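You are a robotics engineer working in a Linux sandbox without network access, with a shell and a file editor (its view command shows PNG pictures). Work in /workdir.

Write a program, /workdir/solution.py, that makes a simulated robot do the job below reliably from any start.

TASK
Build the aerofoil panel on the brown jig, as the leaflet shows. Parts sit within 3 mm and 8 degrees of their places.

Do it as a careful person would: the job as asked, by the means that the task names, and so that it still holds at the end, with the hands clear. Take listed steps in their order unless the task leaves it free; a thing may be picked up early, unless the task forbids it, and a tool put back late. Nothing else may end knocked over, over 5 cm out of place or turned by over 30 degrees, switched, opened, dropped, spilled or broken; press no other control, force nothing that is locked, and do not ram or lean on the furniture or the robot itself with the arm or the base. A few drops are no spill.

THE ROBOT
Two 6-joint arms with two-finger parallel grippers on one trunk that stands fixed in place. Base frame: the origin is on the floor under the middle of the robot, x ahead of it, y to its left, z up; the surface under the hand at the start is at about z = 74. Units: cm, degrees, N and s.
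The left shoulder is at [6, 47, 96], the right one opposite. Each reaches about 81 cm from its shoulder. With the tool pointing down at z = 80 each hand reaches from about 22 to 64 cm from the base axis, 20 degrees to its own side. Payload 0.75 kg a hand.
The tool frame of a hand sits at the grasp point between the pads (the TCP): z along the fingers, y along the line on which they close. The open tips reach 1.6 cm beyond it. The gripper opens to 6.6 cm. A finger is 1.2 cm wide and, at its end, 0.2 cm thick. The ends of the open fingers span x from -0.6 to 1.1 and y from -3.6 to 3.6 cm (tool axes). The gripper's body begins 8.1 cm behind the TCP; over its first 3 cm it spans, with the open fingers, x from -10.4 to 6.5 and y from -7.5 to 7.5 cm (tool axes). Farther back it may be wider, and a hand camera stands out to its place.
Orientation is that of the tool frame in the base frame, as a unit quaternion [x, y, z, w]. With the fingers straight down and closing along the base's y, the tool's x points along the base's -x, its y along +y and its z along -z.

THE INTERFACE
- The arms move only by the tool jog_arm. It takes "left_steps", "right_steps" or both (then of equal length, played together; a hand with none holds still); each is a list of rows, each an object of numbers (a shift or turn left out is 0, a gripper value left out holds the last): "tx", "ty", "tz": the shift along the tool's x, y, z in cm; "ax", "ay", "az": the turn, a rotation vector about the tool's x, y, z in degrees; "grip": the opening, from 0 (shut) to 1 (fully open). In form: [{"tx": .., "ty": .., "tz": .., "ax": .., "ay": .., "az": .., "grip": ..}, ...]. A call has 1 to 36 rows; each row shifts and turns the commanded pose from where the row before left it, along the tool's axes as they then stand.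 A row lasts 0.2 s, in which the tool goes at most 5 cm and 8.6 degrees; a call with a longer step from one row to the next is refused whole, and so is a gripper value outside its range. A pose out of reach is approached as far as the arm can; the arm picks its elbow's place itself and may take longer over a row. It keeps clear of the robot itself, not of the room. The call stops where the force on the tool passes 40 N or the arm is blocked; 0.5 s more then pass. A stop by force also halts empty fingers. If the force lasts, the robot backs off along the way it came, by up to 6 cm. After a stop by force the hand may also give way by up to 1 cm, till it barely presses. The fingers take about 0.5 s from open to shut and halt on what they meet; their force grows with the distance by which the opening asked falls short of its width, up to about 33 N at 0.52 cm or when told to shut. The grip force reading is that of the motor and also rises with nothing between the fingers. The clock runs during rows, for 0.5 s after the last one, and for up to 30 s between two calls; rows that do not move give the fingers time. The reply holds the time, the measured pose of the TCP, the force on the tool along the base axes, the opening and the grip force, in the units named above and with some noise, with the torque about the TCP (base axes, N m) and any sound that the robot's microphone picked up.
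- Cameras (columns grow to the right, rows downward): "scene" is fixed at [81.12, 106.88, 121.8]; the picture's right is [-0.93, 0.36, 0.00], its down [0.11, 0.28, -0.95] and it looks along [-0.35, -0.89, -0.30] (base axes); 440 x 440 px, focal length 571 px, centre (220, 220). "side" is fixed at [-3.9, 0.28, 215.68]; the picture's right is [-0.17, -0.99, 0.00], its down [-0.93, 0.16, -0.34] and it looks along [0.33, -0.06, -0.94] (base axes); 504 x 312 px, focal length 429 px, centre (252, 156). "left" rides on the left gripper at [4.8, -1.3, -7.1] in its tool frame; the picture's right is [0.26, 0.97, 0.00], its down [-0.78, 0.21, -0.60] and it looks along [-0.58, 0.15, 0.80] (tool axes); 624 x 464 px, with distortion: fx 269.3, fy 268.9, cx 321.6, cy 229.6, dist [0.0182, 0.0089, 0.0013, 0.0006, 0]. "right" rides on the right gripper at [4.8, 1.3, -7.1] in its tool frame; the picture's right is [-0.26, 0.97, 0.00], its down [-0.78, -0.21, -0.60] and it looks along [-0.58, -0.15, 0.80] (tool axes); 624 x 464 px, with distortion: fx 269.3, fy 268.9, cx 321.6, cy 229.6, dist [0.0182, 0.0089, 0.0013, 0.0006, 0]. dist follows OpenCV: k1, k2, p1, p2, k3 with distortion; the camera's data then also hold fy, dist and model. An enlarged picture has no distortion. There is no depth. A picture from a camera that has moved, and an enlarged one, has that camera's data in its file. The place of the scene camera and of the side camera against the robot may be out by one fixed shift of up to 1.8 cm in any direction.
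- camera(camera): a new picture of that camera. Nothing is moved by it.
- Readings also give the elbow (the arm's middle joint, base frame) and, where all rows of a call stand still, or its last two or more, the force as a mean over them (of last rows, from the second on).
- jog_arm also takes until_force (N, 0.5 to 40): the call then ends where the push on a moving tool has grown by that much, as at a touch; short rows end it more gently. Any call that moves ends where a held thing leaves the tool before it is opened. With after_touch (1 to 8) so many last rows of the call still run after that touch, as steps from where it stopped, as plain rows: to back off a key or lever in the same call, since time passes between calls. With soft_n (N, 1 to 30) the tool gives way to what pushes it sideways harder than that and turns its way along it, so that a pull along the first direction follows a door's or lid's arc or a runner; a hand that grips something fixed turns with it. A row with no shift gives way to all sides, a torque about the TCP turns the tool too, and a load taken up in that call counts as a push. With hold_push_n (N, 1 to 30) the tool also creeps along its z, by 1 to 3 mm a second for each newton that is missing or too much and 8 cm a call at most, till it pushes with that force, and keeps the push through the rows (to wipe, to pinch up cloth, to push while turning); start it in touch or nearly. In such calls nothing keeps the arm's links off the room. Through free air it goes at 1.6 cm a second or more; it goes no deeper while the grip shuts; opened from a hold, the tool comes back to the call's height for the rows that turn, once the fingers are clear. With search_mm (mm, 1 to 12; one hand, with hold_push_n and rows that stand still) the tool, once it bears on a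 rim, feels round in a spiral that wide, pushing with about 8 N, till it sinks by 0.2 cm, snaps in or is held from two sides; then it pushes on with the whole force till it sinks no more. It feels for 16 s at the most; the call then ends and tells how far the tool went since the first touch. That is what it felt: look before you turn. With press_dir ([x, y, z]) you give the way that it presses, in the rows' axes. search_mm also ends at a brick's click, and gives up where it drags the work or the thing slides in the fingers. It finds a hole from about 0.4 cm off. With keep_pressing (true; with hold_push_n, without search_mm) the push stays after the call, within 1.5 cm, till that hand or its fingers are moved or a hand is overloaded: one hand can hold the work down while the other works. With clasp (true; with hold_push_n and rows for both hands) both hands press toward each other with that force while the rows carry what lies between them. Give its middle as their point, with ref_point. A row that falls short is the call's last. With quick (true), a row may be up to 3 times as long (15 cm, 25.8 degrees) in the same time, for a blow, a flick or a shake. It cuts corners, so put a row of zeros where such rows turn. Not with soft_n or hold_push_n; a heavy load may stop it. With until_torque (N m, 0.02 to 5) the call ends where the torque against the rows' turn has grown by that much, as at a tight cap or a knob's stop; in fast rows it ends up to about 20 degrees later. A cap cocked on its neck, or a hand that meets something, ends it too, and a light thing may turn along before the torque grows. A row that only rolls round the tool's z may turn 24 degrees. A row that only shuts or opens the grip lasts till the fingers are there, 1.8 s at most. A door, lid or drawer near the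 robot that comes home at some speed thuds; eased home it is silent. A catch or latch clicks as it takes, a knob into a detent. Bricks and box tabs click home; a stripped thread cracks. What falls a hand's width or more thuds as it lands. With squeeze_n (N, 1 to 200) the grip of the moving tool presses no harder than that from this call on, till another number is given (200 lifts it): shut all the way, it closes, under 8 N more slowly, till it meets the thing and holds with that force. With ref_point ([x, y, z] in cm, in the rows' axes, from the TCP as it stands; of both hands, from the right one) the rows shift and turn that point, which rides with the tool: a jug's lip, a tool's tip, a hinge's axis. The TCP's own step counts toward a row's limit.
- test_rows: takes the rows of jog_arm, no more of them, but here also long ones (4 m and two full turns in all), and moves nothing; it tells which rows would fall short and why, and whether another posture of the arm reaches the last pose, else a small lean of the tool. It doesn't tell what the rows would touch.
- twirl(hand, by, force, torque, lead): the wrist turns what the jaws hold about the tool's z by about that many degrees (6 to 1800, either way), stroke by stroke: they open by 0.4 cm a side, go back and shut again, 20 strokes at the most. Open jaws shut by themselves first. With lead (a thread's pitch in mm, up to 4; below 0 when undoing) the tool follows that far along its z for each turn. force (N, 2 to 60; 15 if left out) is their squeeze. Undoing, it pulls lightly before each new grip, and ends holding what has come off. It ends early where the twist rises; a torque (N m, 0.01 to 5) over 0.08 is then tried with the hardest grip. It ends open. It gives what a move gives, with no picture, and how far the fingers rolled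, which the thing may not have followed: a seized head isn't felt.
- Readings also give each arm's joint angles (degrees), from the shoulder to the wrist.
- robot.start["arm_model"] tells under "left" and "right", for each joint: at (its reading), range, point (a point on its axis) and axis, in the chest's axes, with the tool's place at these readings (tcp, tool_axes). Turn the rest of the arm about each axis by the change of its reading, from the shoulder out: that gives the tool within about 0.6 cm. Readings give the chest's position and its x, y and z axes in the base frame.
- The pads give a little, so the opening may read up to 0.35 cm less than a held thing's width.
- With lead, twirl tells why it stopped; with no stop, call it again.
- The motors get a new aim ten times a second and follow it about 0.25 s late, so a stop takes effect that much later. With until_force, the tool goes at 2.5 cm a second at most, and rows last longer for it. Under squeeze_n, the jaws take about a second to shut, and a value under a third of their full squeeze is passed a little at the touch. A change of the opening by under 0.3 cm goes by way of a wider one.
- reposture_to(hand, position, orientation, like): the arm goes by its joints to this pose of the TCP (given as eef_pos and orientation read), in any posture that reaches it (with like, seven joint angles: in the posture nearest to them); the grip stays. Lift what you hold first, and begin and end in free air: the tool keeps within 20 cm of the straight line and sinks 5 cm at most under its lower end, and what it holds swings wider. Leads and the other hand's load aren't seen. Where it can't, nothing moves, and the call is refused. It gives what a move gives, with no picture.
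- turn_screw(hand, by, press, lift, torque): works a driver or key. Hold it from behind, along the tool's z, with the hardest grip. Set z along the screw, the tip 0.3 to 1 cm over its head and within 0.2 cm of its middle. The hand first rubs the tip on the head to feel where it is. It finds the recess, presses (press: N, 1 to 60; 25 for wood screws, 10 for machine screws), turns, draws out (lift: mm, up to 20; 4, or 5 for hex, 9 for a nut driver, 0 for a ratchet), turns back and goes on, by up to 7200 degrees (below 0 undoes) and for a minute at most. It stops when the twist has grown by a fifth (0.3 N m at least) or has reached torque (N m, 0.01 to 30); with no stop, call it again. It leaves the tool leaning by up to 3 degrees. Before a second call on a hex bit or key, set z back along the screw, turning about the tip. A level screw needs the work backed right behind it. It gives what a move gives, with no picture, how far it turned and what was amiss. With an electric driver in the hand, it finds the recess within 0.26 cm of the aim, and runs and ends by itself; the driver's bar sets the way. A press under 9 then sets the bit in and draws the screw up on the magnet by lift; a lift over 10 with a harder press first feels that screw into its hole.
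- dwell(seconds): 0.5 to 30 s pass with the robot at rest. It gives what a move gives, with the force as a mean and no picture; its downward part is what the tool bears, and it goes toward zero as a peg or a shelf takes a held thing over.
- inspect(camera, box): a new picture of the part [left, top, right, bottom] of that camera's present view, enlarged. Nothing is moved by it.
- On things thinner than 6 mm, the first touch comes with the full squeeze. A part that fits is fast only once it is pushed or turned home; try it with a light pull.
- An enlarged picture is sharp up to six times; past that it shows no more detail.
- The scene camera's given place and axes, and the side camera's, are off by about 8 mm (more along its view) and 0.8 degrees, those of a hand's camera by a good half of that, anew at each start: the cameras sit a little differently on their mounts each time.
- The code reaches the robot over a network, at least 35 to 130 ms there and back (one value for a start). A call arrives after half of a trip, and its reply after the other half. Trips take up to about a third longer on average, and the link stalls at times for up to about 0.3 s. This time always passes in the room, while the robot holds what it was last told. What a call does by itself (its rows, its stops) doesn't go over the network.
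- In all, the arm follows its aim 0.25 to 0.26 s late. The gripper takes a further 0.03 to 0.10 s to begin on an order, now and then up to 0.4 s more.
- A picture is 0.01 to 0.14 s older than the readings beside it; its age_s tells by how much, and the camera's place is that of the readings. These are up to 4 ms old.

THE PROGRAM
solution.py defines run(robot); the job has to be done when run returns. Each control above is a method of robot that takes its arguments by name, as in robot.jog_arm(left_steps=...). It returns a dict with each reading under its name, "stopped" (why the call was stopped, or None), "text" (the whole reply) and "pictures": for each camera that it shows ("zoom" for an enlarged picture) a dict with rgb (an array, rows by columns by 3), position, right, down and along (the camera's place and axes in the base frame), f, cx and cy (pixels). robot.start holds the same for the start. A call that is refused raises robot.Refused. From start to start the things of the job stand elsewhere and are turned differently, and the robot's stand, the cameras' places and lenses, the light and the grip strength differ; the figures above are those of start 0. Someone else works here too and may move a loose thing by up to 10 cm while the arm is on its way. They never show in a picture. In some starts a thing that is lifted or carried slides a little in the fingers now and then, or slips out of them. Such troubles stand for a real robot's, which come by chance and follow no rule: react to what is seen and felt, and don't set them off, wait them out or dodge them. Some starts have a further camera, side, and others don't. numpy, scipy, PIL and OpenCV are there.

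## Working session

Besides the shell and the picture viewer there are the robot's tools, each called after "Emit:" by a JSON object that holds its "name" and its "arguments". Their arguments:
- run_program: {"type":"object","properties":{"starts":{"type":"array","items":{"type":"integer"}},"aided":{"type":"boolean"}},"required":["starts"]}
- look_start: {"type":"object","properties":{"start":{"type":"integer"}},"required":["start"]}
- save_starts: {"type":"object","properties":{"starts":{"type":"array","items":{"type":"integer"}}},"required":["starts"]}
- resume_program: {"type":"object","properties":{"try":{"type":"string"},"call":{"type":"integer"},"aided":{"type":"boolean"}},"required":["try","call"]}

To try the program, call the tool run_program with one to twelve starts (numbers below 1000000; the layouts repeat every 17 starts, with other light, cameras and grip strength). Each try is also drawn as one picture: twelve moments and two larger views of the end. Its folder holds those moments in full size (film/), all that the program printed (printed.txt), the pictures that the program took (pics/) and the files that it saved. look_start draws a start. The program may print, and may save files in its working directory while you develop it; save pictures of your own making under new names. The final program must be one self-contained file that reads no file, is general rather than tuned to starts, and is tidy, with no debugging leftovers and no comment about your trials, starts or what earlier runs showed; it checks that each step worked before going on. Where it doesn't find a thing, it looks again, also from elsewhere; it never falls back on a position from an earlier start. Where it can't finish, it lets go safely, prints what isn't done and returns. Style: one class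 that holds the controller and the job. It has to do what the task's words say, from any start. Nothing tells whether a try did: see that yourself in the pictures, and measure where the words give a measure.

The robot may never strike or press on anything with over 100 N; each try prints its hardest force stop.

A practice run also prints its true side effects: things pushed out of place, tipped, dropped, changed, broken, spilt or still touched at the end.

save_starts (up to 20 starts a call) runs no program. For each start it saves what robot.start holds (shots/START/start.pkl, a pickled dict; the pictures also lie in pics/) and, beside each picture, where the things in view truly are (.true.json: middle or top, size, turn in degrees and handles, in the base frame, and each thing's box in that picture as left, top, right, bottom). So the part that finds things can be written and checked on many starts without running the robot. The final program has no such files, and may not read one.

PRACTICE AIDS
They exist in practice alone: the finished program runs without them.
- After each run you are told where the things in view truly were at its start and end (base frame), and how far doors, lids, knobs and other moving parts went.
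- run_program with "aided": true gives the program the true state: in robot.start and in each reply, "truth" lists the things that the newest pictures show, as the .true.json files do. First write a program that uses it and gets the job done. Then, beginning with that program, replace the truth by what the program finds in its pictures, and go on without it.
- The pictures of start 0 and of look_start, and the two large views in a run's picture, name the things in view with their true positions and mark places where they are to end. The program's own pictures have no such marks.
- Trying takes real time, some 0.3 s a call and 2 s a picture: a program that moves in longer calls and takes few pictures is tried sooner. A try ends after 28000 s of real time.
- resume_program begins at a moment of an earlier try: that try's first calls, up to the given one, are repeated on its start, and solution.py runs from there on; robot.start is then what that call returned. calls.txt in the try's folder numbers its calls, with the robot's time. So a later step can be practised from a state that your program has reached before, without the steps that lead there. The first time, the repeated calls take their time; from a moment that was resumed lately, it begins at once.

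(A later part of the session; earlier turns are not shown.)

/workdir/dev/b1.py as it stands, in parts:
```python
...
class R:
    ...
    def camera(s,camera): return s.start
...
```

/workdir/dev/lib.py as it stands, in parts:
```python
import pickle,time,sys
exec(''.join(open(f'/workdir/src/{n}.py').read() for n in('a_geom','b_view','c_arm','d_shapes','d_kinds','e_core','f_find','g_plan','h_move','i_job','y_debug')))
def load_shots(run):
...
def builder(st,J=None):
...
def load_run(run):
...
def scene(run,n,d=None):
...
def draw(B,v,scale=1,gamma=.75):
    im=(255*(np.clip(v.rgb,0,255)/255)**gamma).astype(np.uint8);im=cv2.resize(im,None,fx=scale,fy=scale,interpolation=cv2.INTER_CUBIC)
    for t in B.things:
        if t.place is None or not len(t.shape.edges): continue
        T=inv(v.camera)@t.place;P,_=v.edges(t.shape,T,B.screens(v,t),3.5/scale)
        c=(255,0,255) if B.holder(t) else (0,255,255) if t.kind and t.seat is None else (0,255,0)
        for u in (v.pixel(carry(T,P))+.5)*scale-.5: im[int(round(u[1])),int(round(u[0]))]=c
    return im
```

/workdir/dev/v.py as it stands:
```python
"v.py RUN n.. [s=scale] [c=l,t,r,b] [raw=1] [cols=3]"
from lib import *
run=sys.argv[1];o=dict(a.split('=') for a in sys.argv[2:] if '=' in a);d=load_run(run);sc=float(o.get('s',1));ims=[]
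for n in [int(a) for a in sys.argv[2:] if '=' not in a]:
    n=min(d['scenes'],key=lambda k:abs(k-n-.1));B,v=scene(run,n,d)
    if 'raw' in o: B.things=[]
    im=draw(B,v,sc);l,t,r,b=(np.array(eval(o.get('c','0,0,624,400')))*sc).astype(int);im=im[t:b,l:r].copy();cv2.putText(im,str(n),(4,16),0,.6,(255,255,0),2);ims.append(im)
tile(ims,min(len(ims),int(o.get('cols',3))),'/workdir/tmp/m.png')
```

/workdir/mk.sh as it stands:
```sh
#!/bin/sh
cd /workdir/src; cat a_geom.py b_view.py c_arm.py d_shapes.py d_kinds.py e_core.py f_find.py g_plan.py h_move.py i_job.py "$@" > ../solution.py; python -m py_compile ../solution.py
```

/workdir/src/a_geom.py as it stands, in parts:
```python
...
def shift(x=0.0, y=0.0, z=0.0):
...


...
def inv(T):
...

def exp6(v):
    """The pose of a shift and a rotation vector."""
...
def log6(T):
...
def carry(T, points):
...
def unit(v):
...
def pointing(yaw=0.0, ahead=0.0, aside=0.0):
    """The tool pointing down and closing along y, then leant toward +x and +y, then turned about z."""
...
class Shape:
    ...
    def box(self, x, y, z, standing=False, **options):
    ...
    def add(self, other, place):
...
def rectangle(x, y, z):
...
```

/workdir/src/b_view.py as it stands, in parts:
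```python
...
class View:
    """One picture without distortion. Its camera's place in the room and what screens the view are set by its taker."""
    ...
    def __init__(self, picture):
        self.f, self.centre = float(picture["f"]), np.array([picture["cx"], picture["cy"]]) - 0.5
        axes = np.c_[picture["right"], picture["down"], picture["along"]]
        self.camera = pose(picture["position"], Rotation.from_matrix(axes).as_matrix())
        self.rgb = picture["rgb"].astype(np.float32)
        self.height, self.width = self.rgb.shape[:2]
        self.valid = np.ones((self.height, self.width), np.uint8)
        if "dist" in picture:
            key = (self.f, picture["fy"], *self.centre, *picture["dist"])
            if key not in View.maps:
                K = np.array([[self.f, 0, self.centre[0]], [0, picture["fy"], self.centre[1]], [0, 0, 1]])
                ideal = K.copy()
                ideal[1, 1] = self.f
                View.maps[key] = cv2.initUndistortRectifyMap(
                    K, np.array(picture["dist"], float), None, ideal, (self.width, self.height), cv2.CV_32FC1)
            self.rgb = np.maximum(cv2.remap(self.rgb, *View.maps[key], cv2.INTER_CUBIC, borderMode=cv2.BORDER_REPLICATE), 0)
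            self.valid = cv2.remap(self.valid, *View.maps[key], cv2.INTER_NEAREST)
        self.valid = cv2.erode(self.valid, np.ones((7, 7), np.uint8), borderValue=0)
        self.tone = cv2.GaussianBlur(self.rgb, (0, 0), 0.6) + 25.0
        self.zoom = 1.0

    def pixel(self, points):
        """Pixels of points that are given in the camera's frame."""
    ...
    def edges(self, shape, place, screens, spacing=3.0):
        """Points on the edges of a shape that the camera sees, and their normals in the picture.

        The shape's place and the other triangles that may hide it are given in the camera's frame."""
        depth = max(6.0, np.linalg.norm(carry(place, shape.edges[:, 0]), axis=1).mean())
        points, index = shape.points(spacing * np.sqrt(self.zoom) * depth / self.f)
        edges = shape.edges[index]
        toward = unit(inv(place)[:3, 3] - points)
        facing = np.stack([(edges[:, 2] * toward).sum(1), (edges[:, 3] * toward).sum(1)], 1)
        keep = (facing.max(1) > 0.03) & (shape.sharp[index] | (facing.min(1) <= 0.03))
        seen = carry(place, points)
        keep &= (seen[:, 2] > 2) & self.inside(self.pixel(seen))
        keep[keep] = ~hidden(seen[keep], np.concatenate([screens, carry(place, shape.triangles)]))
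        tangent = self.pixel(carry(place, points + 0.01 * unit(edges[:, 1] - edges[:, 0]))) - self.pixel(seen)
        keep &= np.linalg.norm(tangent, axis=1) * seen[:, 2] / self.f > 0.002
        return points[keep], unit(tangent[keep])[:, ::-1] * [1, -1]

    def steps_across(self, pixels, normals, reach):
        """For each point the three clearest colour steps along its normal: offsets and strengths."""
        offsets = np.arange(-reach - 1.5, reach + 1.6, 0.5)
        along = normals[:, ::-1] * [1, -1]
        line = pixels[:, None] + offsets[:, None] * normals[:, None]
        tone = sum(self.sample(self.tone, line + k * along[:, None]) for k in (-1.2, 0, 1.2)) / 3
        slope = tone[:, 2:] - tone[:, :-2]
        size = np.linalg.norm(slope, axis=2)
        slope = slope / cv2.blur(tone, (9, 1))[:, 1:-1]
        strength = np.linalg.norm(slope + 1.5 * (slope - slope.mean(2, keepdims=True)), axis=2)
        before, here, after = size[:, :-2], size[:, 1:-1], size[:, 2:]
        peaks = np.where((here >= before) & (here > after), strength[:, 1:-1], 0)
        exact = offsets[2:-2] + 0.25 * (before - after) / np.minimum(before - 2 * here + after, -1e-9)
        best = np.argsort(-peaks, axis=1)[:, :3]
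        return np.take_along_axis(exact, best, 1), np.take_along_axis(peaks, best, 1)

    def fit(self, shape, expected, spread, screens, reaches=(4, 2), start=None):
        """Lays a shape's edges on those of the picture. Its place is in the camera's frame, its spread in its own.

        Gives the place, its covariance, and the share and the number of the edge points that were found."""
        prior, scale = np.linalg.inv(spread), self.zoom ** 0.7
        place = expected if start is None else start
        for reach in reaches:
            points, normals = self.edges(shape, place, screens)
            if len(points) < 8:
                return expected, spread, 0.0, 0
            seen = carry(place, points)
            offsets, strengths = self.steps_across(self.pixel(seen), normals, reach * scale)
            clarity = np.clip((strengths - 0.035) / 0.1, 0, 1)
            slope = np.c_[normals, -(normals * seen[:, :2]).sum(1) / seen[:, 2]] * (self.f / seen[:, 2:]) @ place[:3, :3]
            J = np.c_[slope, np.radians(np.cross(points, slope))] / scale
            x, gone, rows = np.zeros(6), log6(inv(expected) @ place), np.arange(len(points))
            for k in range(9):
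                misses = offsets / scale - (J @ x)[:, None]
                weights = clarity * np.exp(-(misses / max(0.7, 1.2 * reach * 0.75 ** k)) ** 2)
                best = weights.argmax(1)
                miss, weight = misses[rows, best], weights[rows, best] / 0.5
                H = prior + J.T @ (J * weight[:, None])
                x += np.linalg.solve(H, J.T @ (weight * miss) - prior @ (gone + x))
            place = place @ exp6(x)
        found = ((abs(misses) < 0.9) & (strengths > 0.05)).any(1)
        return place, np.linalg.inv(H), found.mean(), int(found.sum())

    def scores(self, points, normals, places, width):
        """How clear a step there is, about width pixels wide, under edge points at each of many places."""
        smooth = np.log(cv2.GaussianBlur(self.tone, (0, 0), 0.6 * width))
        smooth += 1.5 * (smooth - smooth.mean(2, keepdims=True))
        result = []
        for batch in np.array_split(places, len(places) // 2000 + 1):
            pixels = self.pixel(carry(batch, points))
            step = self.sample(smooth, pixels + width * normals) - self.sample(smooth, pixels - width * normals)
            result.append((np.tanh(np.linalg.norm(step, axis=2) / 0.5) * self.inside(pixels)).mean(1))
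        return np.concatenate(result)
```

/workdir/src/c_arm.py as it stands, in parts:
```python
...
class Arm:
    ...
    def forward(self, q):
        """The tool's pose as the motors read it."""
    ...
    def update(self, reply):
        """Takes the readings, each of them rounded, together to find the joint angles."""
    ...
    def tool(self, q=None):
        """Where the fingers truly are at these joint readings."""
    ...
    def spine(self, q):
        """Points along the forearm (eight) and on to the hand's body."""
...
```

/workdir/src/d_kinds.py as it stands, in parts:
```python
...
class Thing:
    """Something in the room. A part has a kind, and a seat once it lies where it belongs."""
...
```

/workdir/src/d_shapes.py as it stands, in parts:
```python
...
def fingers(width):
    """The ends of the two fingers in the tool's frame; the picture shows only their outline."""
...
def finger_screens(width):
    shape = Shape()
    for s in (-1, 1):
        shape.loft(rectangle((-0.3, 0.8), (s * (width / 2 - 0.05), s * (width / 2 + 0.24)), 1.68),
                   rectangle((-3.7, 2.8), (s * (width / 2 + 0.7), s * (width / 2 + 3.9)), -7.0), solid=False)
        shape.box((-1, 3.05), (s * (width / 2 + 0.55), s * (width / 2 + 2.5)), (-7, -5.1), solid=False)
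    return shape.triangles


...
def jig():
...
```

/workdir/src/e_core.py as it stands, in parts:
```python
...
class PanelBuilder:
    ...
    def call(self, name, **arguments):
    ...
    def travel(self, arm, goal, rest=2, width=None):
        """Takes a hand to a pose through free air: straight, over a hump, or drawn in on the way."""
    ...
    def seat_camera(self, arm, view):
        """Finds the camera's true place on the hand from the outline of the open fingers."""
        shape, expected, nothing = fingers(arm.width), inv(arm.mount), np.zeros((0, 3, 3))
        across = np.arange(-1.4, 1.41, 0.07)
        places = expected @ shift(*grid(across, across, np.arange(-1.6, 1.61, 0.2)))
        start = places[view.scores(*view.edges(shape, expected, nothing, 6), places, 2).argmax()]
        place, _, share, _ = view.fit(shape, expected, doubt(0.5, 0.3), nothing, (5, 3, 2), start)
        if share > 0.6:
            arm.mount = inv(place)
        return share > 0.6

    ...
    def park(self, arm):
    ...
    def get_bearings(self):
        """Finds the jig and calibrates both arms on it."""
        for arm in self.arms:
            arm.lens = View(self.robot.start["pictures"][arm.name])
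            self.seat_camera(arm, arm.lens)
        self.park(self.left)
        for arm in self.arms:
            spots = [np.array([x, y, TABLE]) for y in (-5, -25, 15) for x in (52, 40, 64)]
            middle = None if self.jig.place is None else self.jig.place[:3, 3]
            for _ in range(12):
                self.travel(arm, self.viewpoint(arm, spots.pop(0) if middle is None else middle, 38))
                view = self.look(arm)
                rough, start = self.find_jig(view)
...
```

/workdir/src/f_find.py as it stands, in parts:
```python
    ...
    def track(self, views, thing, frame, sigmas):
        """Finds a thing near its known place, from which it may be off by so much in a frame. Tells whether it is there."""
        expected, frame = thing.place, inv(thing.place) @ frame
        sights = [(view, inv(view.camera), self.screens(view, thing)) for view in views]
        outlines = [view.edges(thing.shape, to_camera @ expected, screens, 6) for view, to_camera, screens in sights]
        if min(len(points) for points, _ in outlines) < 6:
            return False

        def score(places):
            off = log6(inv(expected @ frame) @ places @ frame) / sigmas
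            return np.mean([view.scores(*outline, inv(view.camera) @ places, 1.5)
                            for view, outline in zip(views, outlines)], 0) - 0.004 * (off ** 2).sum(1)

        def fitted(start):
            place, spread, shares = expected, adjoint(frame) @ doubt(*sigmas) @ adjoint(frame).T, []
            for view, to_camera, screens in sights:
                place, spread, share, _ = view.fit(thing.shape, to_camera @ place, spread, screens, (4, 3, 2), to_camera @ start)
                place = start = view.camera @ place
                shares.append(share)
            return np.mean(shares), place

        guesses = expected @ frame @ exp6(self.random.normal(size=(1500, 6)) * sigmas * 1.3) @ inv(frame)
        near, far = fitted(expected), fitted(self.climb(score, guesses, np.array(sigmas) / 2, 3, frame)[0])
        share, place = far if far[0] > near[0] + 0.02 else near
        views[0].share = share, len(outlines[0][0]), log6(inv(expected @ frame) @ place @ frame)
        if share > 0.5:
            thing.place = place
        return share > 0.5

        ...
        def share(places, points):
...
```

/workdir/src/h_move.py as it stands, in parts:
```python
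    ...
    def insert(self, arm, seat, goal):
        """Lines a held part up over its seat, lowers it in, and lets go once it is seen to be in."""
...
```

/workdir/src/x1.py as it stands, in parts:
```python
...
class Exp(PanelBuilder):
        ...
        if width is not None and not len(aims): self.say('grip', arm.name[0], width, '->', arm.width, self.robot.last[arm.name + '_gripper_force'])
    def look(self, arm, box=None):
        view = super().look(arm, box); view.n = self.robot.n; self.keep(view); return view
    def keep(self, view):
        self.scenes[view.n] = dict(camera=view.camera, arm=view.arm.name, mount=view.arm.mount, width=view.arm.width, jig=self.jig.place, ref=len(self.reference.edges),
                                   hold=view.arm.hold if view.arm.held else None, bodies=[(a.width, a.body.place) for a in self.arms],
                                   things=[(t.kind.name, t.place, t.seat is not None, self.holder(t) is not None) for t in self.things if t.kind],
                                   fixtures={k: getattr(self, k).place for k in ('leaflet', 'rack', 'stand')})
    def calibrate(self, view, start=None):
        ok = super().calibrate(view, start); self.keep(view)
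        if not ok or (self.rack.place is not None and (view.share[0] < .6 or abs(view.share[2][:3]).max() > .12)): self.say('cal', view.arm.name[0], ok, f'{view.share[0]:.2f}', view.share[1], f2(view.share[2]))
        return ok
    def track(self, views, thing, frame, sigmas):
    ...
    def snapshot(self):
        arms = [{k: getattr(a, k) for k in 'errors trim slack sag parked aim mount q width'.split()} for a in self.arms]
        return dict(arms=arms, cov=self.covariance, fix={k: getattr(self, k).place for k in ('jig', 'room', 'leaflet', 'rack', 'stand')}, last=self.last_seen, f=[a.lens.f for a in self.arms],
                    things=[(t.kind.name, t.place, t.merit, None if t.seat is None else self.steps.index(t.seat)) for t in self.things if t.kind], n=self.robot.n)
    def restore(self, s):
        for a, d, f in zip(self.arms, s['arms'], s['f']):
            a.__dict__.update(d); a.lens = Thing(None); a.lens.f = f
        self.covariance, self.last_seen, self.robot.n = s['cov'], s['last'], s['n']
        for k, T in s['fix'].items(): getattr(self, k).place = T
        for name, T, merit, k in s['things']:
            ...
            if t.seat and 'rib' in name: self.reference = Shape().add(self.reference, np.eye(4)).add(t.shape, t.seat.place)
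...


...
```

View /workdir/tmp/m.png

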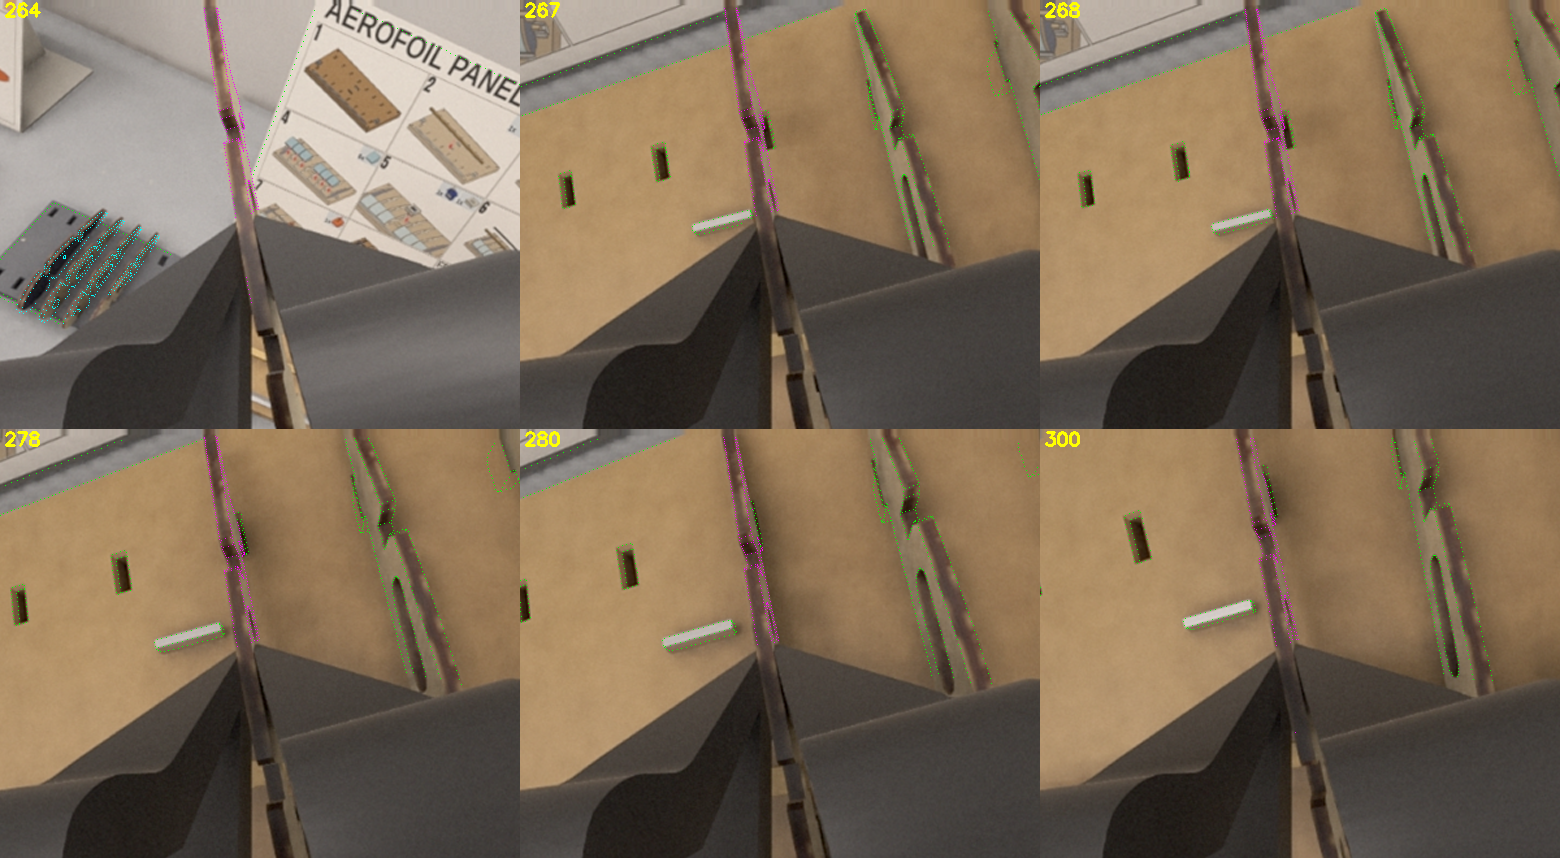

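```bash
cd /workdir/dev; python - <<'P'
from lib import *
d=load_run('021_start0')
for l in d['log']:
    if 333<=l['n']<=344 or 246<=l['n']<=250: print(l['n'],l['arm'][0],'q',l['q'],'aim-q',l['aim']-l['q'],l['force'])
keys=set()
for l in d['log']:
    for s in l['text'].split('\n'):
        k=s.split(':')[0]
        if k not in keys: keys.add(k);print(l['n'],s[:300])
P
sed -n 345,346p ../runs/021_start0/calls.txt | cut -c1-600; python v.py 021_start0 264 s=3 c=200,60,430,464
```

```text
246 l q [-17.24  53.78  60.33  -2.31  81.36 -14.93] aim-q [-8.28  2.58  6.29 -2.1   1.54 -7.37] [2.3 2.1 1.9]
247 l q [-17.31  48.09  60.86  -2.42  85.82 -15.1 ] aim-q [-8.23  2.13  4.48 -1.84  2.96 -7.54] [15.8 -4.2 -2.7]
249 l q [-63.34  21.58  74.94  21.01  64.58 -40.9 ] aim-q [ -4.03  16.47 -25.11  -8.06  15.84   1.12] [  6.9 -13.2   1.5]
333 r q [ 11.09 -22.6  116.01   1.23  87.27   9.73] aim-q [ 0.06 -0.23  0.27 -0.33  0.28  0.69] [5.4 2.  2.8]
335 l q [-39.94  14.07 132.13 115.57  32.81  34.79] aim-q [-13.58   4.24  -4.92 -31.4    1.73  22.15] [ 0.8 -0.3  3.8]
337 l q [-52.71  25.75 125.38  90.97  32.38  51.07] aim-q [-11.54   4.3   -7.24 -30.08   3.43  20.11] [-4.7  3.3  4.8]
338 l q [-51.55  26.74 123.58  92.15  34.09  48.65] aim-q [-11.37   4.33  -7.06 -28.77   3.44  19.43] [-4.7  3.1  3.9]
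339 l q [-51.6   27.18 123.37  93.45  34.86  47.45] aim-q [-11.03   4.02  -6.85 -28.65   2.65  19.72] [-3.   3.8  4.3]
340 l q [-49.83  29.76 121.55  97.06  34.18  45.27] aim-q [-11.41   4.25  -6.21 -28.4    1.96  18.88] [-4.4  4.   4.9]
341 l q [-49.81  31.07 121.4   98.54  34.36  43.24] aim-q [-12.14   3.75  -5.17 -28.99   1.34  19.52] [ 1.2 -1.5  3.7]
342 l q [-50.07  30.53 122.28  98.99  33.89  42.99] aim-q [-12.09   2.63  -5.59 -30.07   1.2   20.4 ] [ 4.5 -4.1 -7.2]
343 l q [-50.14  30.24 122.47  99.46  33.65  42.58] aim-q [-12.02   2.92  -5.78 -30.53   1.44  20.8 ] [ 3.6 -5.   0.1]
344 l q [-51.22  20.07 124.38  86.34  29.69  57.34] aim-q [-11.01   4.21  -7.79 -29.65   5.07  20.73] [ 2.3 -1.9 -5.2]
1 time: 4.9
1 left_eef_pos: [29.74, 42.19, 104.16]
1 left_orientation: [-0.002, 1.0, -0.01, 0.008]
1 left_force: [5.5, -2.5, 3.0]
1 left_torque: [0.09, 0.07, 0.11]
1 left_grip_width: 6.6
1 left_gripper_force: 0.0
1 left_joint angles: [10.7, -22.7, 0.0, 116.3, 0.9, 85.4, 10.8]
1 left_elbow: [0.01, 48.1, 125.99]
1 right_eef_pos: [35.63, -21.87, 101.33]
1 right_orientation: [-0.002, 1.0, -0.006, -0.008]
1 right_force: [0.5, 0.8, 0.4]
1 right_torque: [-0.02, -0.11, -0.02]
1 right_grip_width: 6.6
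1 right_gripper_force: 0.0
1 right_joint angles: [40.3, 6.9, 0.0, 90.4, 0.1, 83.9, 40.1]
1 right_elbow: [13.18, -40.9, 125.08]
1 left joints allow a turn about the tool's z of: [180.0, -160.0]
1 chest position: [0.01, 0.01, 96.02]
1 chest axes: [[1.0, 0.0, 0.0], [0.0, 1.0, 0.0], [0.0, 0.0, 1.0]]
2 left_mean force: [5.56, -2.93, 2.84]
2 right_mean force: [-10.75, -11.56, -5.3]
2 right joints allow a turn about the tool's z of: [130.0, -220.0]
103 left hand out of reach, approached as far as the arm can: row 9 (row 9: the arm would meet the robot's body; short by 2.0 cm and 3.0 degrees)
402 heard: thud
402 stopped in row 11 (left hand): the held thing left the tool; the commanded pose is now the measured one
345 538.9 s camera
346 543.1 s jog_arm
```

View /workdir/tmp/m.png

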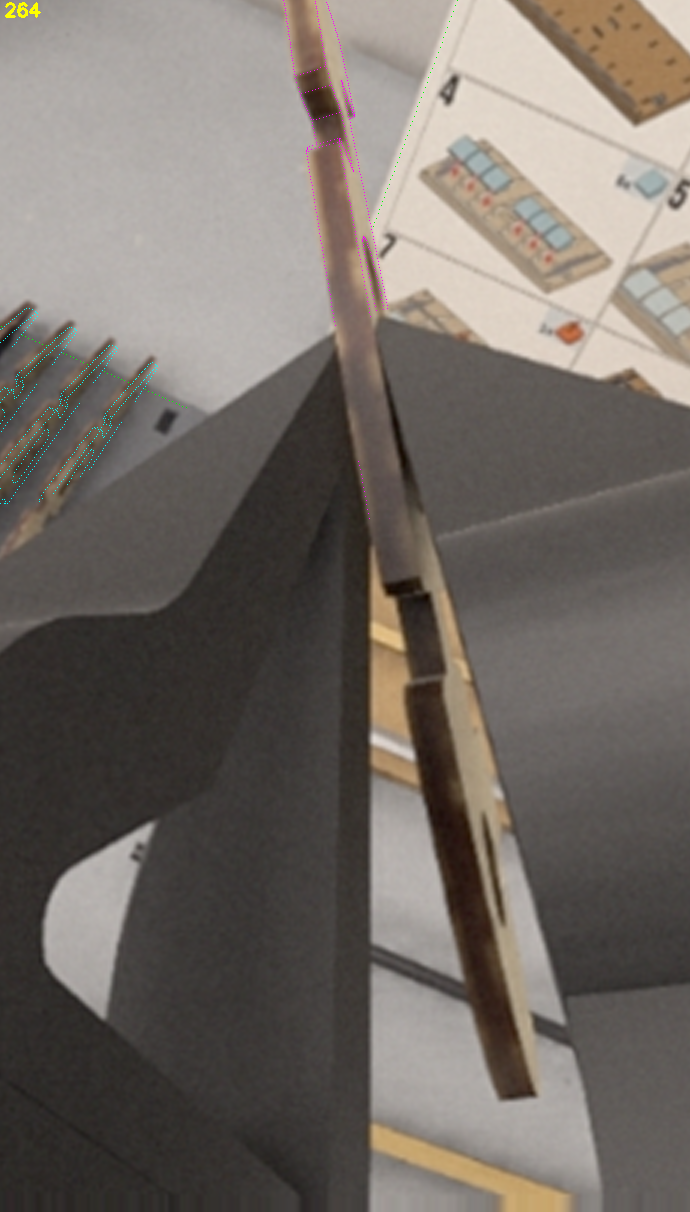

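```bash
cd /workdir/dev; python - <<'P'
from lib import *
d=load_run('021_start0');B=builder(0)
for l in d['log']:
    if 'out of reach' in l['text']:
        a=getattr(B,l['arm']);print(l['n'],l['arm'],[s for s in l['text'].split('\n') if 'reach' in s]);T=a.forward(l['aim']);print(' aim',l['aim'],'q',l['q'],'tcp',T[:3,3],'z',T[:3,2],'x',T[:3,0],'spine',a.spine(l['aim'])[[0,7,10]].ravel())
B,v=scene('021_start0',264,d)
im=(255*(np.clip(v.rgb,0,255)/255)**.6).astype(np.uint8);im=cv2.resize(im,None,fx=2,fy=2,interpolation=cv2.INTER_CUBIC)
for c in cv2.findContours(cv2.resize(v.free,None,fx=2,fy=2,interpolation=0),cv2.RETR_LIST,cv2.CHAIN_APPROX_NONE)[0]: im[c[:,0,1],c[:,0,0]]=(255,0,0)
S=fingers(v.arm.width);T=inv(v.arm.mount)
for e in S.edges:
    p=(v.pixel(carry(T,e[:2]))+.5)*2-.5;cv2.line(im,tuple(p[0].astype(int)),tuple(p[1].astype(int)),(0,255,0),1)
print(v.arm.mount)
Image.fromarray(im).save('../tmp/m.png')
P
awk '$1>=98 && $1<=112' ../runs/021_start0/trace.txt | cut -c1-200
```

```text
103 left ["left hand out of reach, approached as far as the arm can: row 9 (row 9: the arm would meet the robot's body; short by 2.0 cm and 3.0 degrees)"]
 aim [-83.15  45.42  85.77  77.45  83.37  83.65] q [-80.51  42.69  89.54  78.29  78.81  80.64] tcp [30.84  2.63 88.32] z [ 0.96  0.17 -0.24] x [ 0.29 -0.52  0.8 ] spine [  9.06  21.64 112.84  11.75  -0.77  93.08  21.28   0.93  90.71]
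113 left ["left hand out of reach, approached as far as the arm can: row 1 (row 1: the arm would meet the robot's body; short by 1.4 cm and 1.0 degrees)"]
 aim [-91.26  41.99  84.44  71.93  90.27  84.98] q [-80.48  42.78  89.31  78.08  79.18  80.74] tcp [24.    1.72 91.6 ] z [ 0.95  0.17 -0.25] x [ 0.3  -0.5   0.81] spine [  5.47  22.51 114.34   4.94  -1.61  96.52  14.46   0.05  94.07]
189 left ['left hand out of reach, approached as far as the arm can: row 9 (row 9: joint 2 at its end (1 is at the shoulder); short by 2.3 cm and 3.0 degrees)']
 aim [-13.51  58.11  42.48  -5.81 109.23 -11.78] q [ -5.88  65.13  16.55  -6.01 117.29  -4.82] tcp [52.43 33.89 84.08] z [-0.51  0.02 -0.86] x [-0.86  0.03  0.51] spine [ 33.84  40.32 106.81  62.51  33.43 101.3   57.48  33.66  92.7 ]
394 left ["left hand out of reach, approached as far as the arm can: row 10 (row 10: the arm would meet the robot's body; short by 2.6 cm and 4.0 degrees)"]
 aim [-94.46  45.65  96.94  90.34  89.67  47.84] q [-83.82  41.43 109.27 103.19  97.75  32.59] tcp [22.49  1.58 88.89] z [ 1.   -0.09 -0.  ] x [-0.01 -0.18  0.98] spine [  4.02  21.47 112.73   2.6    3.3   88.91  12.53   2.44  88.9 ]
[[-0.26 -0.77 -0.58  4.39]
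 [ 0.96 -0.21 -0.16  1.07]
 [ 0.   -0.6   0.8  -6.88]
 [ 0.    0.    0.    1.  ]]
  99   steady 2 [.05 -.03 -.05] [.2 -.2 -.3]
 100   grip l 0 -> 0.48 33.1
 102   track l ok 0.88 121 [-.01 -.01 .08][.6 .9 -.3] @ [-1.56 26.70 4.97][-2.7 -.2 .8]
 102  HAND_OVER left tip[-.1 .0 1.2] z[-.3 .0 -1.0] cam[-1.0 .0 .3]
 104   track l ok 0.90 116 [-.01 .01 .07][.2 .1 .0] @ [-8.43 11.08 13.74][27.9 -26.2 -6.0]
 106   track r ok 0.74 188 [.04 -.01 .09][.1 .3 -.0] @ [-8.46 11.07 13.65][27.8 -26.0 -5.9]
 108   steady 1 [.13 -.14 -.06] [.0 .1 -.1]
 110   steady 1 [.07 .09 .05] [.1 -.1 .1]
 111   grip r 0 -> 0.48 32.8
 112   grip l 1.4 -> 1.39 0.1
```

View /workdir/tmp/m.png

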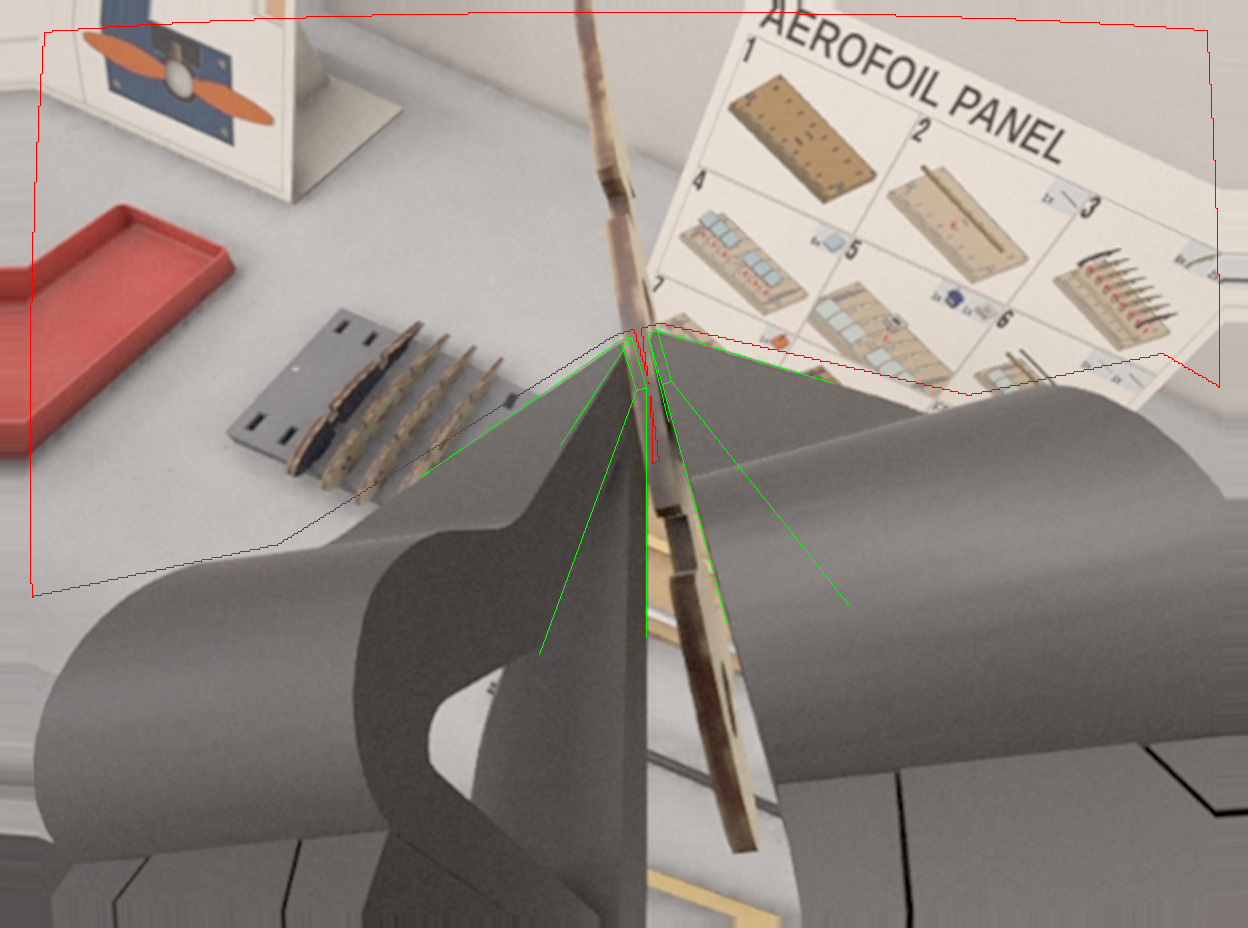

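```bash
cd /workdir; cat > src/x3.py <<'P'


def run(robot):
    import re
    B = PanelBuilder(robot); a = B.left
    def rows(Ts):
        Ts = np.array([a.forward(a.aim)] + list(Ts))
        return [dict(zip(("tx", "ty", "tz", "ax", "ay", "az"), map(float, s))) for s in log6(inv(Ts[:-1]) @ Ts[1:])]
    def probe(*Ts):
        t = robot.test_rows(left_steps=rows(Ts))['text']
        m = re.findall(r"row (\d+): ([^;]*); short by ([\d.]+)", t)
        return ' '.join(f"r{r}:{w[-12:]}:{s}" for r, w, s in m) or t[:60]
    print(robot.test_rows(left_steps=rows([shift(12, 15, 108) @ pointing(), shift(12, 15, 60) @ pointing()]))['text'][:700])
    for y in (15,):
        for x in (0, 10, 14, 16, 18, 20, 22, 24, 26, 28):
            print('down', x, y, probe(shift(x, y, 108) @ pointing(), shift(x, y, 60) @ pointing()))
    for z in (70, 76, 80, 84, 88, 92, 96):
        print('back', z, probe(shift(45, 10, 100) @ pointing(0, 80), shift(45, 10, z) @ pointing(0, 80), shift(15, 10, z) @ pointing(0, 80)))
    B.park(B.right)
    B.travel(a, shift(40, 15, 100) @ pointing(20, 20))
    print(a.aim - a.q)
    for k in range(2):
        T = a.forward(a.aim); q = np.insert(a.aim * a.signs, 2, 0); q0 = a.q.copy()
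        r = B.call('reposture_to', hand='left', position=T[:3, 3].tolist(), orientation=Rotation.from_matrix(T[:3, :3]).as_quat().tolist(), like=q.tolist())
        print(a.aim - a.q, a.q - q0, r['time'], [s for s in r['text'].split('\n') if not s.startswith(('left_', 'right_', 'chest'))])
    B.travel(a, shift(45, 25, 95) @ pointing(-20, 0)); print(a.aim - a.q, a.sag)
    B.travel(a, shift(40, 15, 100) @ pointing(20, 20)); print(a.aim - a.q, a.sag)
P
./mk.sh y_debug.py x3.py
```

```text
(no output)
```

Emit:
{"name": "run_program", "arguments": {"starts": [0]}}

```text
start 0: the program ran to its end; ended at 15 s after 24 calls; force stops 0; side effects: none; picture: runs/022_start0/film.png
truly, at the start (base frame, cm): plywood rib middle [48.0, 34.1, 76.3], turned -90.0 degrees; plywood rib middle [48.0, 31.5, 76.3], turned -90.0 degrees; end rib middle [48.0, 28.9, 76.3], turned -90.0 degrees; plywood rib middle [48.0, 26.3, 76.3], turned -90.0 degrees; plywood rib middle [48.0, 23.7, 76.3], turned -90.0 degrees; plywood rib middle [48.0, 21.1, 76.3], turned -90.0 degrees; end rib middle [48.0, 18.5, 76.3], turned -90.0 degrees; plywood rib middle [48.0, 15.9, 76.3], turned -90.0 degrees; spruce spar middle [26.0, -8.5, 74.4], turned -88.0 degrees; spruce spar middle [35.1, -8.0, 75.6], turned -90.0 degrees; carbon tube middle [32.2, -8.0, 75.6], turned -90.0 degrees; foam nose block middle [58.3, -56.4, 75.3], turned -106.0 degrees; foam nose block middle [71.0, -41.4, 75.3], turned 154.0 degrees; foam nose block middle [33.4, -57.6, 75.3], turned 123.0 degrees; foam nose block middle [57.2, -36.3, 75.3], turned 99.0 degrees; foam nose block middle [42.7, -57.1, 75.3], turned 92.0 degrees
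truly, at the end (base frame, cm): plywood rib middle [48.0, 34.1, 76.3], turned -90.0 degrees; plywood rib middle [48.0, 31.5, 76.3], turned -90.0 degrees; end rib middle [48.0, 28.9, 76.3], turned -90.0 degrees; plywood rib middle [48.0, 26.3, 76.3], turned -90.0 degrees; plywood rib middle [48.0, 23.7, 76.3], turned -90.0 degrees; plywood rib middle [48.0, 21.1, 76.3], turned -90.0 degrees; end rib middle [48.0, 18.5, 76.3], turned -90.0 degrees; plywood rib middle [48.0, 15.9, 76.3], turned -90.0 degrees; spruce spar middle [26.0, -8.5, 74.4], turned -88.0 degrees; spruce spar middle [35.1, -8.0, 75.6], turned -90.0 degrees; carbon tube middle [32.2, -8.0, 75.6], turned -90.0 degrees; foam nose block middle [58.3, -56.4, 75.3], turned -106.0 degrees; foam nose block middle [71.0, -41.4, 75.3], turned 154.0 degrees; foam nose block middle [33.4, -57.6, 75.3], turned 123.0 degrees; foam nose block middle [57.2, -36.3, 75.3], turned 99.0 degrees; foam nose block middle [42.7, -57.1, 75.3], turned 92.0 degrees
left hand would fall short: row 2 (row 2: the arm would meet the robot's body; short by 24.9 cm and 0.0 degrees; no clear posture reaches the last pose from here; it does with the tool turned by [0.0, 30.0, -1.0] degrees about the base axes)
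down 0 15 r2:robot's body:25.1
down 10 15 r2:robot's body:24.9
down 14 15 r2:robot's body:24.9
down 16 15 r2:robot's body:24.9
down 18 15 r2:robot's body:24.9
down 20 15 r2:robot's body:18.7
down 22 15 r2:robot's body:16.0
down 24 15 every row is in reach
down 26 15 every row is in reach
down 28 15 every row is in reach
back 70 r3:robot's body:26.1
back 76 r3:robot's body:25.3
back 80 r3:robot's body:24.5
back 84 r3:robot's body:17.7
back 88 every row is in reach
back 92 every row is in reach
back 96 every row is in reach
[ 0.04 -1.21  1.31  0.84 -0.66 -0.82]
[ 0.06 -1.2   0.01  0.49 -0.15 -0.42] [-0.03 -0.01  1.29  0.35 -0.51 -0.4 ] 8.4 ['time: 8.4']
[ 0.06 -1.19 -0.04  0.49 -0.12 -0.42] [ 0.   -0.01  0.06  0.01 -0.03 -0.01] 9.2 ['time: 9.2']
[ 0.04 -0.31 -0.39 -0.1   0.22  0.02] [-0.29 -1.11 -0.74  0.02  0.1  -0.1 ]
[-0.34 -1.62 -1.03  0.3  -0.01 -0.4 ] [-0.01 -0.82 -0.68  0.18 -0.13 -0.28]
```

```bash
cd /workdir; python - <<'P'
import re
def sub(f,a,b,n=1):
    s=open(f'src/{f}.py').read();assert s.count(a)>=1,(f,a);open(f'src/{f}.py','w').write(s.replace(a,b) if n==0 else s.replace(a,b,n))
sub('d_shapes','''rectangle((-0.3, 0.8), (s * (width / 2 - 0.05), s * (width / 2 + 0.24)), 1.68),
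                   rectangle((-3.7, 2.8), (s * (width / 2 + 0.7), s * (width / 2 + 3.9)), -7.0), solid=False)
        shape.box((-1, 3.05), (s * (width / 2 + 0.55), s''','''rectangle((-0.3, 0.8), (s * (width / 2 - 0.02), s * (width / 2 + 0.24)), 1.68),
                   rectangle((-3.7, 2.8), (s * (width / 2 + 0.83), s * (width / 2 + 3.9)), -7.0), solid=False)
        shape.box((-1, 3.05), (s * (width / 2 + 0.88), s''')
sub('b_view','''"""Points on the edges of a shape that the camera sees, and their normals in the picture.''','''"""Points on the edges of a shape that the camera sees, their normals in the picture, and their edges' numbers.''')
sub('b_view','''return points[keep], unit(tangent[keep])[:, ::-1] * [1, -1]''','''return points[keep], unit(tangent[keep])[:, ::-1] * [1, -1], index[keep]''')
sub('b_view','''        Gives the place, its covariance, and the share and the number of the edge points that were found."""
        prior, scale = np.linalg.inv(spread), self.zoom ** 0.7
''','''        The shape may also show a little stouter or slimmer than it is, and points of one edge count for less each.
        Gives the place, its covariance, and the share and the number of the edge points that were found."""
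        prior = np.pad(np.linalg.inv(spread), (0, 1))
        prior[6, 6] = 0.025 ** -2
''')
sub('b_view','''            points, normals = self.edges(shape, place, screens)''','''            points, normals, index = self.edges(shape, place, screens)''')
sub('b_view','''normals, reach * scale)
            clarity = np.clip((strengths - 0.035) / 0.1, 0, 1)''','''normals, reach)
            clarity = np.clip((strengths - 0.035) / 0.1, 0, 1) / (1 + np.bincount(index)[index, None] / 10)''')
sub('b_view','''            J = np.c_[slope, np.radians(np.cross(points, slope))] / scale
            x, gone, rows = np.zeros(6), log6(inv(expected) @ place), np.arange(len(points))''','''            J = np.c_[slope, np.radians(np.cross(points, slope)), (slope * unit(shape.edges[index, 2:].sum(1))).sum(1)]
            x, gone, rows = np.zeros(7), np.r_[log6(inv(expected) @ place), 0], np.arange(len(points))''')
sub('b_view','offsets / scale - ','offsets - ')
sub('b_view','place = place @ exp6(x)','place = place @ exp6(x[:6])')
sub('b_view','return place, np.linalg.inv(H), found','return place, np.linalg.inv(H)[:6, :6], found')
sub('b_view','''def scores(self, points, normals, places, width):
        """How clear a step there is, about width pixels wide, under edge points at each of many places."""
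''','''def scores(self, outline, places, width):
        """How clear a step there is, about width pixels wide, under edge points at each of many places."""
        points, normals, _ = outline
''')
sub('b_view','spacing * np.sqrt(self.zoom) * depth','spacing * depth')
sub('b_view','        self.zoom = 1.0\n','')
sub('e_core','view.scores(*view.edges(','view.scores(view.edges(')
sub('f_find','view.scores(*outline,','view.scores(outline,',0)
sub('f_find','min(len(points) for points, _ in outlines)','min(len(outline[0]) for outline in outlines)')
sub('e_core','''    def look(self, arm, box=None):
        if box is None:
            picture = self.robot.camera(camera=arm.name)["pictures"][arm.name]
        else:
            picture = self.robot.inspect(camera=arm.name, box=[int(b) for b in box])["pictures"]["zoom"]
        view = View(picture)
        view.arm, view.q, view.given = arm, arm.q.copy(), view.camera
        view.camera = arm.tool() @ arm.mount
        view.fingers = carry(inv(arm.mount), arm.body.shape.triangles)
        view.zoom, view.free = view.f / arm.lens.f, view.valid.copy()
''','''    def look(self, arm):
        view = View(self.robot.camera(camera=arm.name)["pictures"][arm.name])
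        view.arm, view.q, view.camera = arm, arm.q.copy(), arm.tool() @ arm.mount
        view.fingers, view.free = carry(inv(arm.mount), arm.body.shape.triangles), view.valid.copy()
''')
sub('e_core','''            arm.lens = View(self.robot.start["pictures"][arm.name])
            self.seat_camera(arm, arm.lens)''','''            self.seat_camera(arm, View(self.robot.start["pictures"][arm.name]))''')
sub('x1','''    def look(self, arm, box=None):
        view = super().look(arm, box)''','''    def look(self, arm):
        view = super().look(arm)''')
sub('x1',', f=[a.lens.f for a in self.arms],',',')
sub('x1','''        for a, d, f in zip(self.arms, s['arms'], s['f']):
            a.__dict__.update(d); a.lens = Thing(None); a.lens.f = f''','''        for a, d in zip(self.arms, s['arms']):
            a.__dict__.update(d)''')
P
sed -i 's/P,_=v.edges/P,_,_=v.edges/' dev/lib.py
cat > dev/h1.py <<'P'
from lib import *
run=sys.argv[1];d=load_run(run);anchor=None
for n in sorted(d['scenes']):
    s=d['scenes'][n]
    if not int(sys.argv[2])<=n<=int(sys.argv[3]): continue
    if s['hold'] is None: anchor=None;continue
    B,v=scene(run,n,d);a=v.arm;tool=v.camera@inv(a.mount)
    if anchor is None or an!=a.name: anchor,an=s['hold'],a.name
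    a.held.place=tool@anchor
    ok=B.track([v],a.held,tool@shift(.24,0,1.2),[.25,.04,.25,.7,4,.7])
    print(n,a.name[0],ok,f'{v.share[0]:.2f}',v.share[1],v.share[2],log6(inv(B.jig.place)@a.held.place)[[0,1,2,4]])
P
cd dev; python h1.py 021_start0 60 330
```

```text
64 r True 0.80 149 [-0.01 -0.02 -0.14 -0.19  0.11  0.04] [-14.25   0.02   4.57   1.64]
69 r True 0.81 137 [-0.    0.01  0.03  0.01 -3.91 -0.8 ] [-3.29  0.08  2.74  6.18]
73 r True 0.82 129 [ 0.01 -0.    0.01  0.07 -0.13 -0.11] [-3.31  0.09  1.94 -0.15]
85 r True 0.89 141 [-0.    0.01 -0.    0.02 -0.18 -0.11] [-3.25 -0.01  0.48 -0.44]
102 l True 0.88 130 [-0.03 -0.    0.12  0.51  1.13 -0.37] [-1.54 26.69  4.95 -0.42]
104 l True 0.89 130 [-0.01 -0.01  0.08  0.81  1.   -0.19] [ -8.48  11.08  13.77 -26.18]
115 r True 0.83 198 [ 0.02 -0.01 -0.03  0.08 -1.05 -0.2 ] [ -8.39  11.17  18.76 -27.84]
120 r True 0.57 198 [-0.15  0.01 -0.13 -0.22  4.43 -1.16] [  0.12 -16.15   2.6    3.68]
123 r False 0.46 198 [ 0.01  0.02 -0.27 -0.22  1.81 -1.44] [ -0.01 -16.26   2.9   -6.09]
125 r True 0.52 198 [-0.11  0.01 -0.1   0.36 -0.35 -1.94] [  0.11 -16.16   2.65  -4.42]
136 r True 0.76 195 [ 0.11 -0.01 -0.16 -0.04  4.93 -0.69] [ -0.02 -16.18   0.58   0.63]
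153 l True 0.95 139 [ 0.05 -0.01 -0.05  1.1  -0.07 -0.81] [-2.59 24.33  3.58  2.6 ]
155 l True 0.91 139 [ 0.05 -0.01 -0.04  1.17 -0.3  -0.99] [ -4.23   5.06  11.18 -18.52]
169 r True 0.93 139 [ 0.14 -0.   -0.5  -0.2   1.    0.02] [ -4.41   5.01  12.   -18.58]
172 r True 0.88 139 [ 0.14 -0.01 -0.43 -0.23 -0.3  -0.16] [ -0.13 -11.49   2.3    1.55]
173 r True 0.85 139 [ 0.15 -0.02 -0.34 -0.34 -2.45 -0.51] [ -0.11 -11.5    2.2   -0.59]
183 r True 0.85 127 [ 0.16 -0.03 -0.33 -0.31 -0.39  0.3 ] [ -0.14 -11.52  -0.21   1.73]
200 l True 0.89 165 [ 0.    0.    0.2  -0.38  0.13 -0.2 ] [-1.84 42.24  4.48 -0.86]
202 l True 0.91 165 [-0.02  0.    0.22 -0.39 -0.1  -0.21] [ -7.24   3.45  26.16 -38.85]
215 r True 0.89 206 [ 0.11 -0.   -0.52 -0.78 -1.29 -0.35] [ -7.54   3.31  26.38 -37.57]
218 r True 0.74 206 [ 0.22 -0.   -0.37 -0.61 -2.84 -0.36] [-0.21 -6.87  2.34  2.1 ]
220 r True 0.76 206 [ 0.23  0.   -0.4  -0.59 -3.16 -0.41] [ 0.01 -6.79  2.11  2.35]
227 r True 0.78 204 [ 0.1  -0.01 -0.5  -1.32 -1.17 -0.58] [ 0.08 -6.84  0.8   0.05]
231 r True 0.81 203 [ 0.09 -0.01 -0.47 -1.09 -0.87 -0.25] [ 0.01 -6.9  -0.08 -0.09]
248 l True 0.91 116 [ 0.03  0.   -0.06 -0.05 -0.16  0.06] [-1.72 39.39  4.8  -0.59]
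250 l True 0.90 116 [ 0.04 -0.   -0.07  0.02 -0.14 -0.09] [-16.38  11.82  19.73 -42.14]
251 l True 0.89 116 [ 0.03 -0.   -0.06  0.05 -0.26 -0.07] [-16.37  11.82  19.72 -42.25]
253 l True 0.94 116 [ 0.03 -0.   -0.05  0.05 -0.26 -0.04] [-12.45  15.22  31.48 -22.85]
264 r True 0.78 224 [ 0.02 -0.    0.01 -0.04  0.11 -0.02] [-12.28  15.16  31.59 -23.03]
267 r True 0.75 224 [ 0.02 -0.    0.02 -0.09  0.08 -0.12] [-0.31 -2.32  2.71  1.13]
268 r True 0.76 224 [ 0.02  0.    0.01 -0.12  0.09 -0.14] [-0.32 -2.32  2.67  1.13]
278 r True 0.77 224 [ 0.02  0.    0.01 -0.35  0.42 -0.55] [-0.31 -2.29  1.07  0.19]
280 r True 0.78 218 [ 0.02 -0.01  0.03  0.16  2.52  0.18] [-0.05 -2.35  0.31 -1.34]
282 r True 0.79 223 [-0.09 -0.02  0.19 -0.25  4.27  0.1 ] [-0.15 -2.38  0.3  -3.3 ]
284 r True 0.64 224 [-0.18 -0.03  0.3  -0.05  8.29 -0.77] [-0.15 -2.27  3.48 -7.33]
287 r True 0.80 224 [-0.1  -0.03  0.24 -0.29 11.54 -0.35] [-0.65 -2.4   3.47  4.4 ]
289 r True 0.80 224 [-0.04 -0.01  0.18 -0.26 10.62 -0.49] [-0.35 -2.43  3.19  3.51]
300 r True 0.74 222 [ 0.01 -0.02  0.26 -0.32 10.71 -0.41] [-0.36 -2.31  0.87  2.18]
312 r True 0.90 116 [-0.01 -0.   -0.12 -0.22 -0.46 -0.02] [-0.3  -2.31  5.82  0.9 ]
315 r True 0.89 116 [ 0.01  0.01 -0.18 -0.21  0.49  0.11] [ 0.08 -2.26  2.51 -0.78]
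316 r True 0.90 116 [ 0.01  0.   -0.16 -0.18  0.5   0.12] [ 0.08 -2.26  2.47 -0.78]
323 r True 0.86 116 [ 0.01  0.01 -0.19 -0.25 -2.   -0.07] [ 0.03 -2.27  0.78 -0.56]
328 r True 0.85 114 [-0.01  0.   -0.15 -0.38 -1.94  0.18] [-0.01 -2.3  -0.06  0.32]
```

```bash
cd /workdir/dev; python v.py 021_start0 115 120 123 136 218 s=1.8 c=240,0,420,464 cols=5
```

```text
(no output)
```

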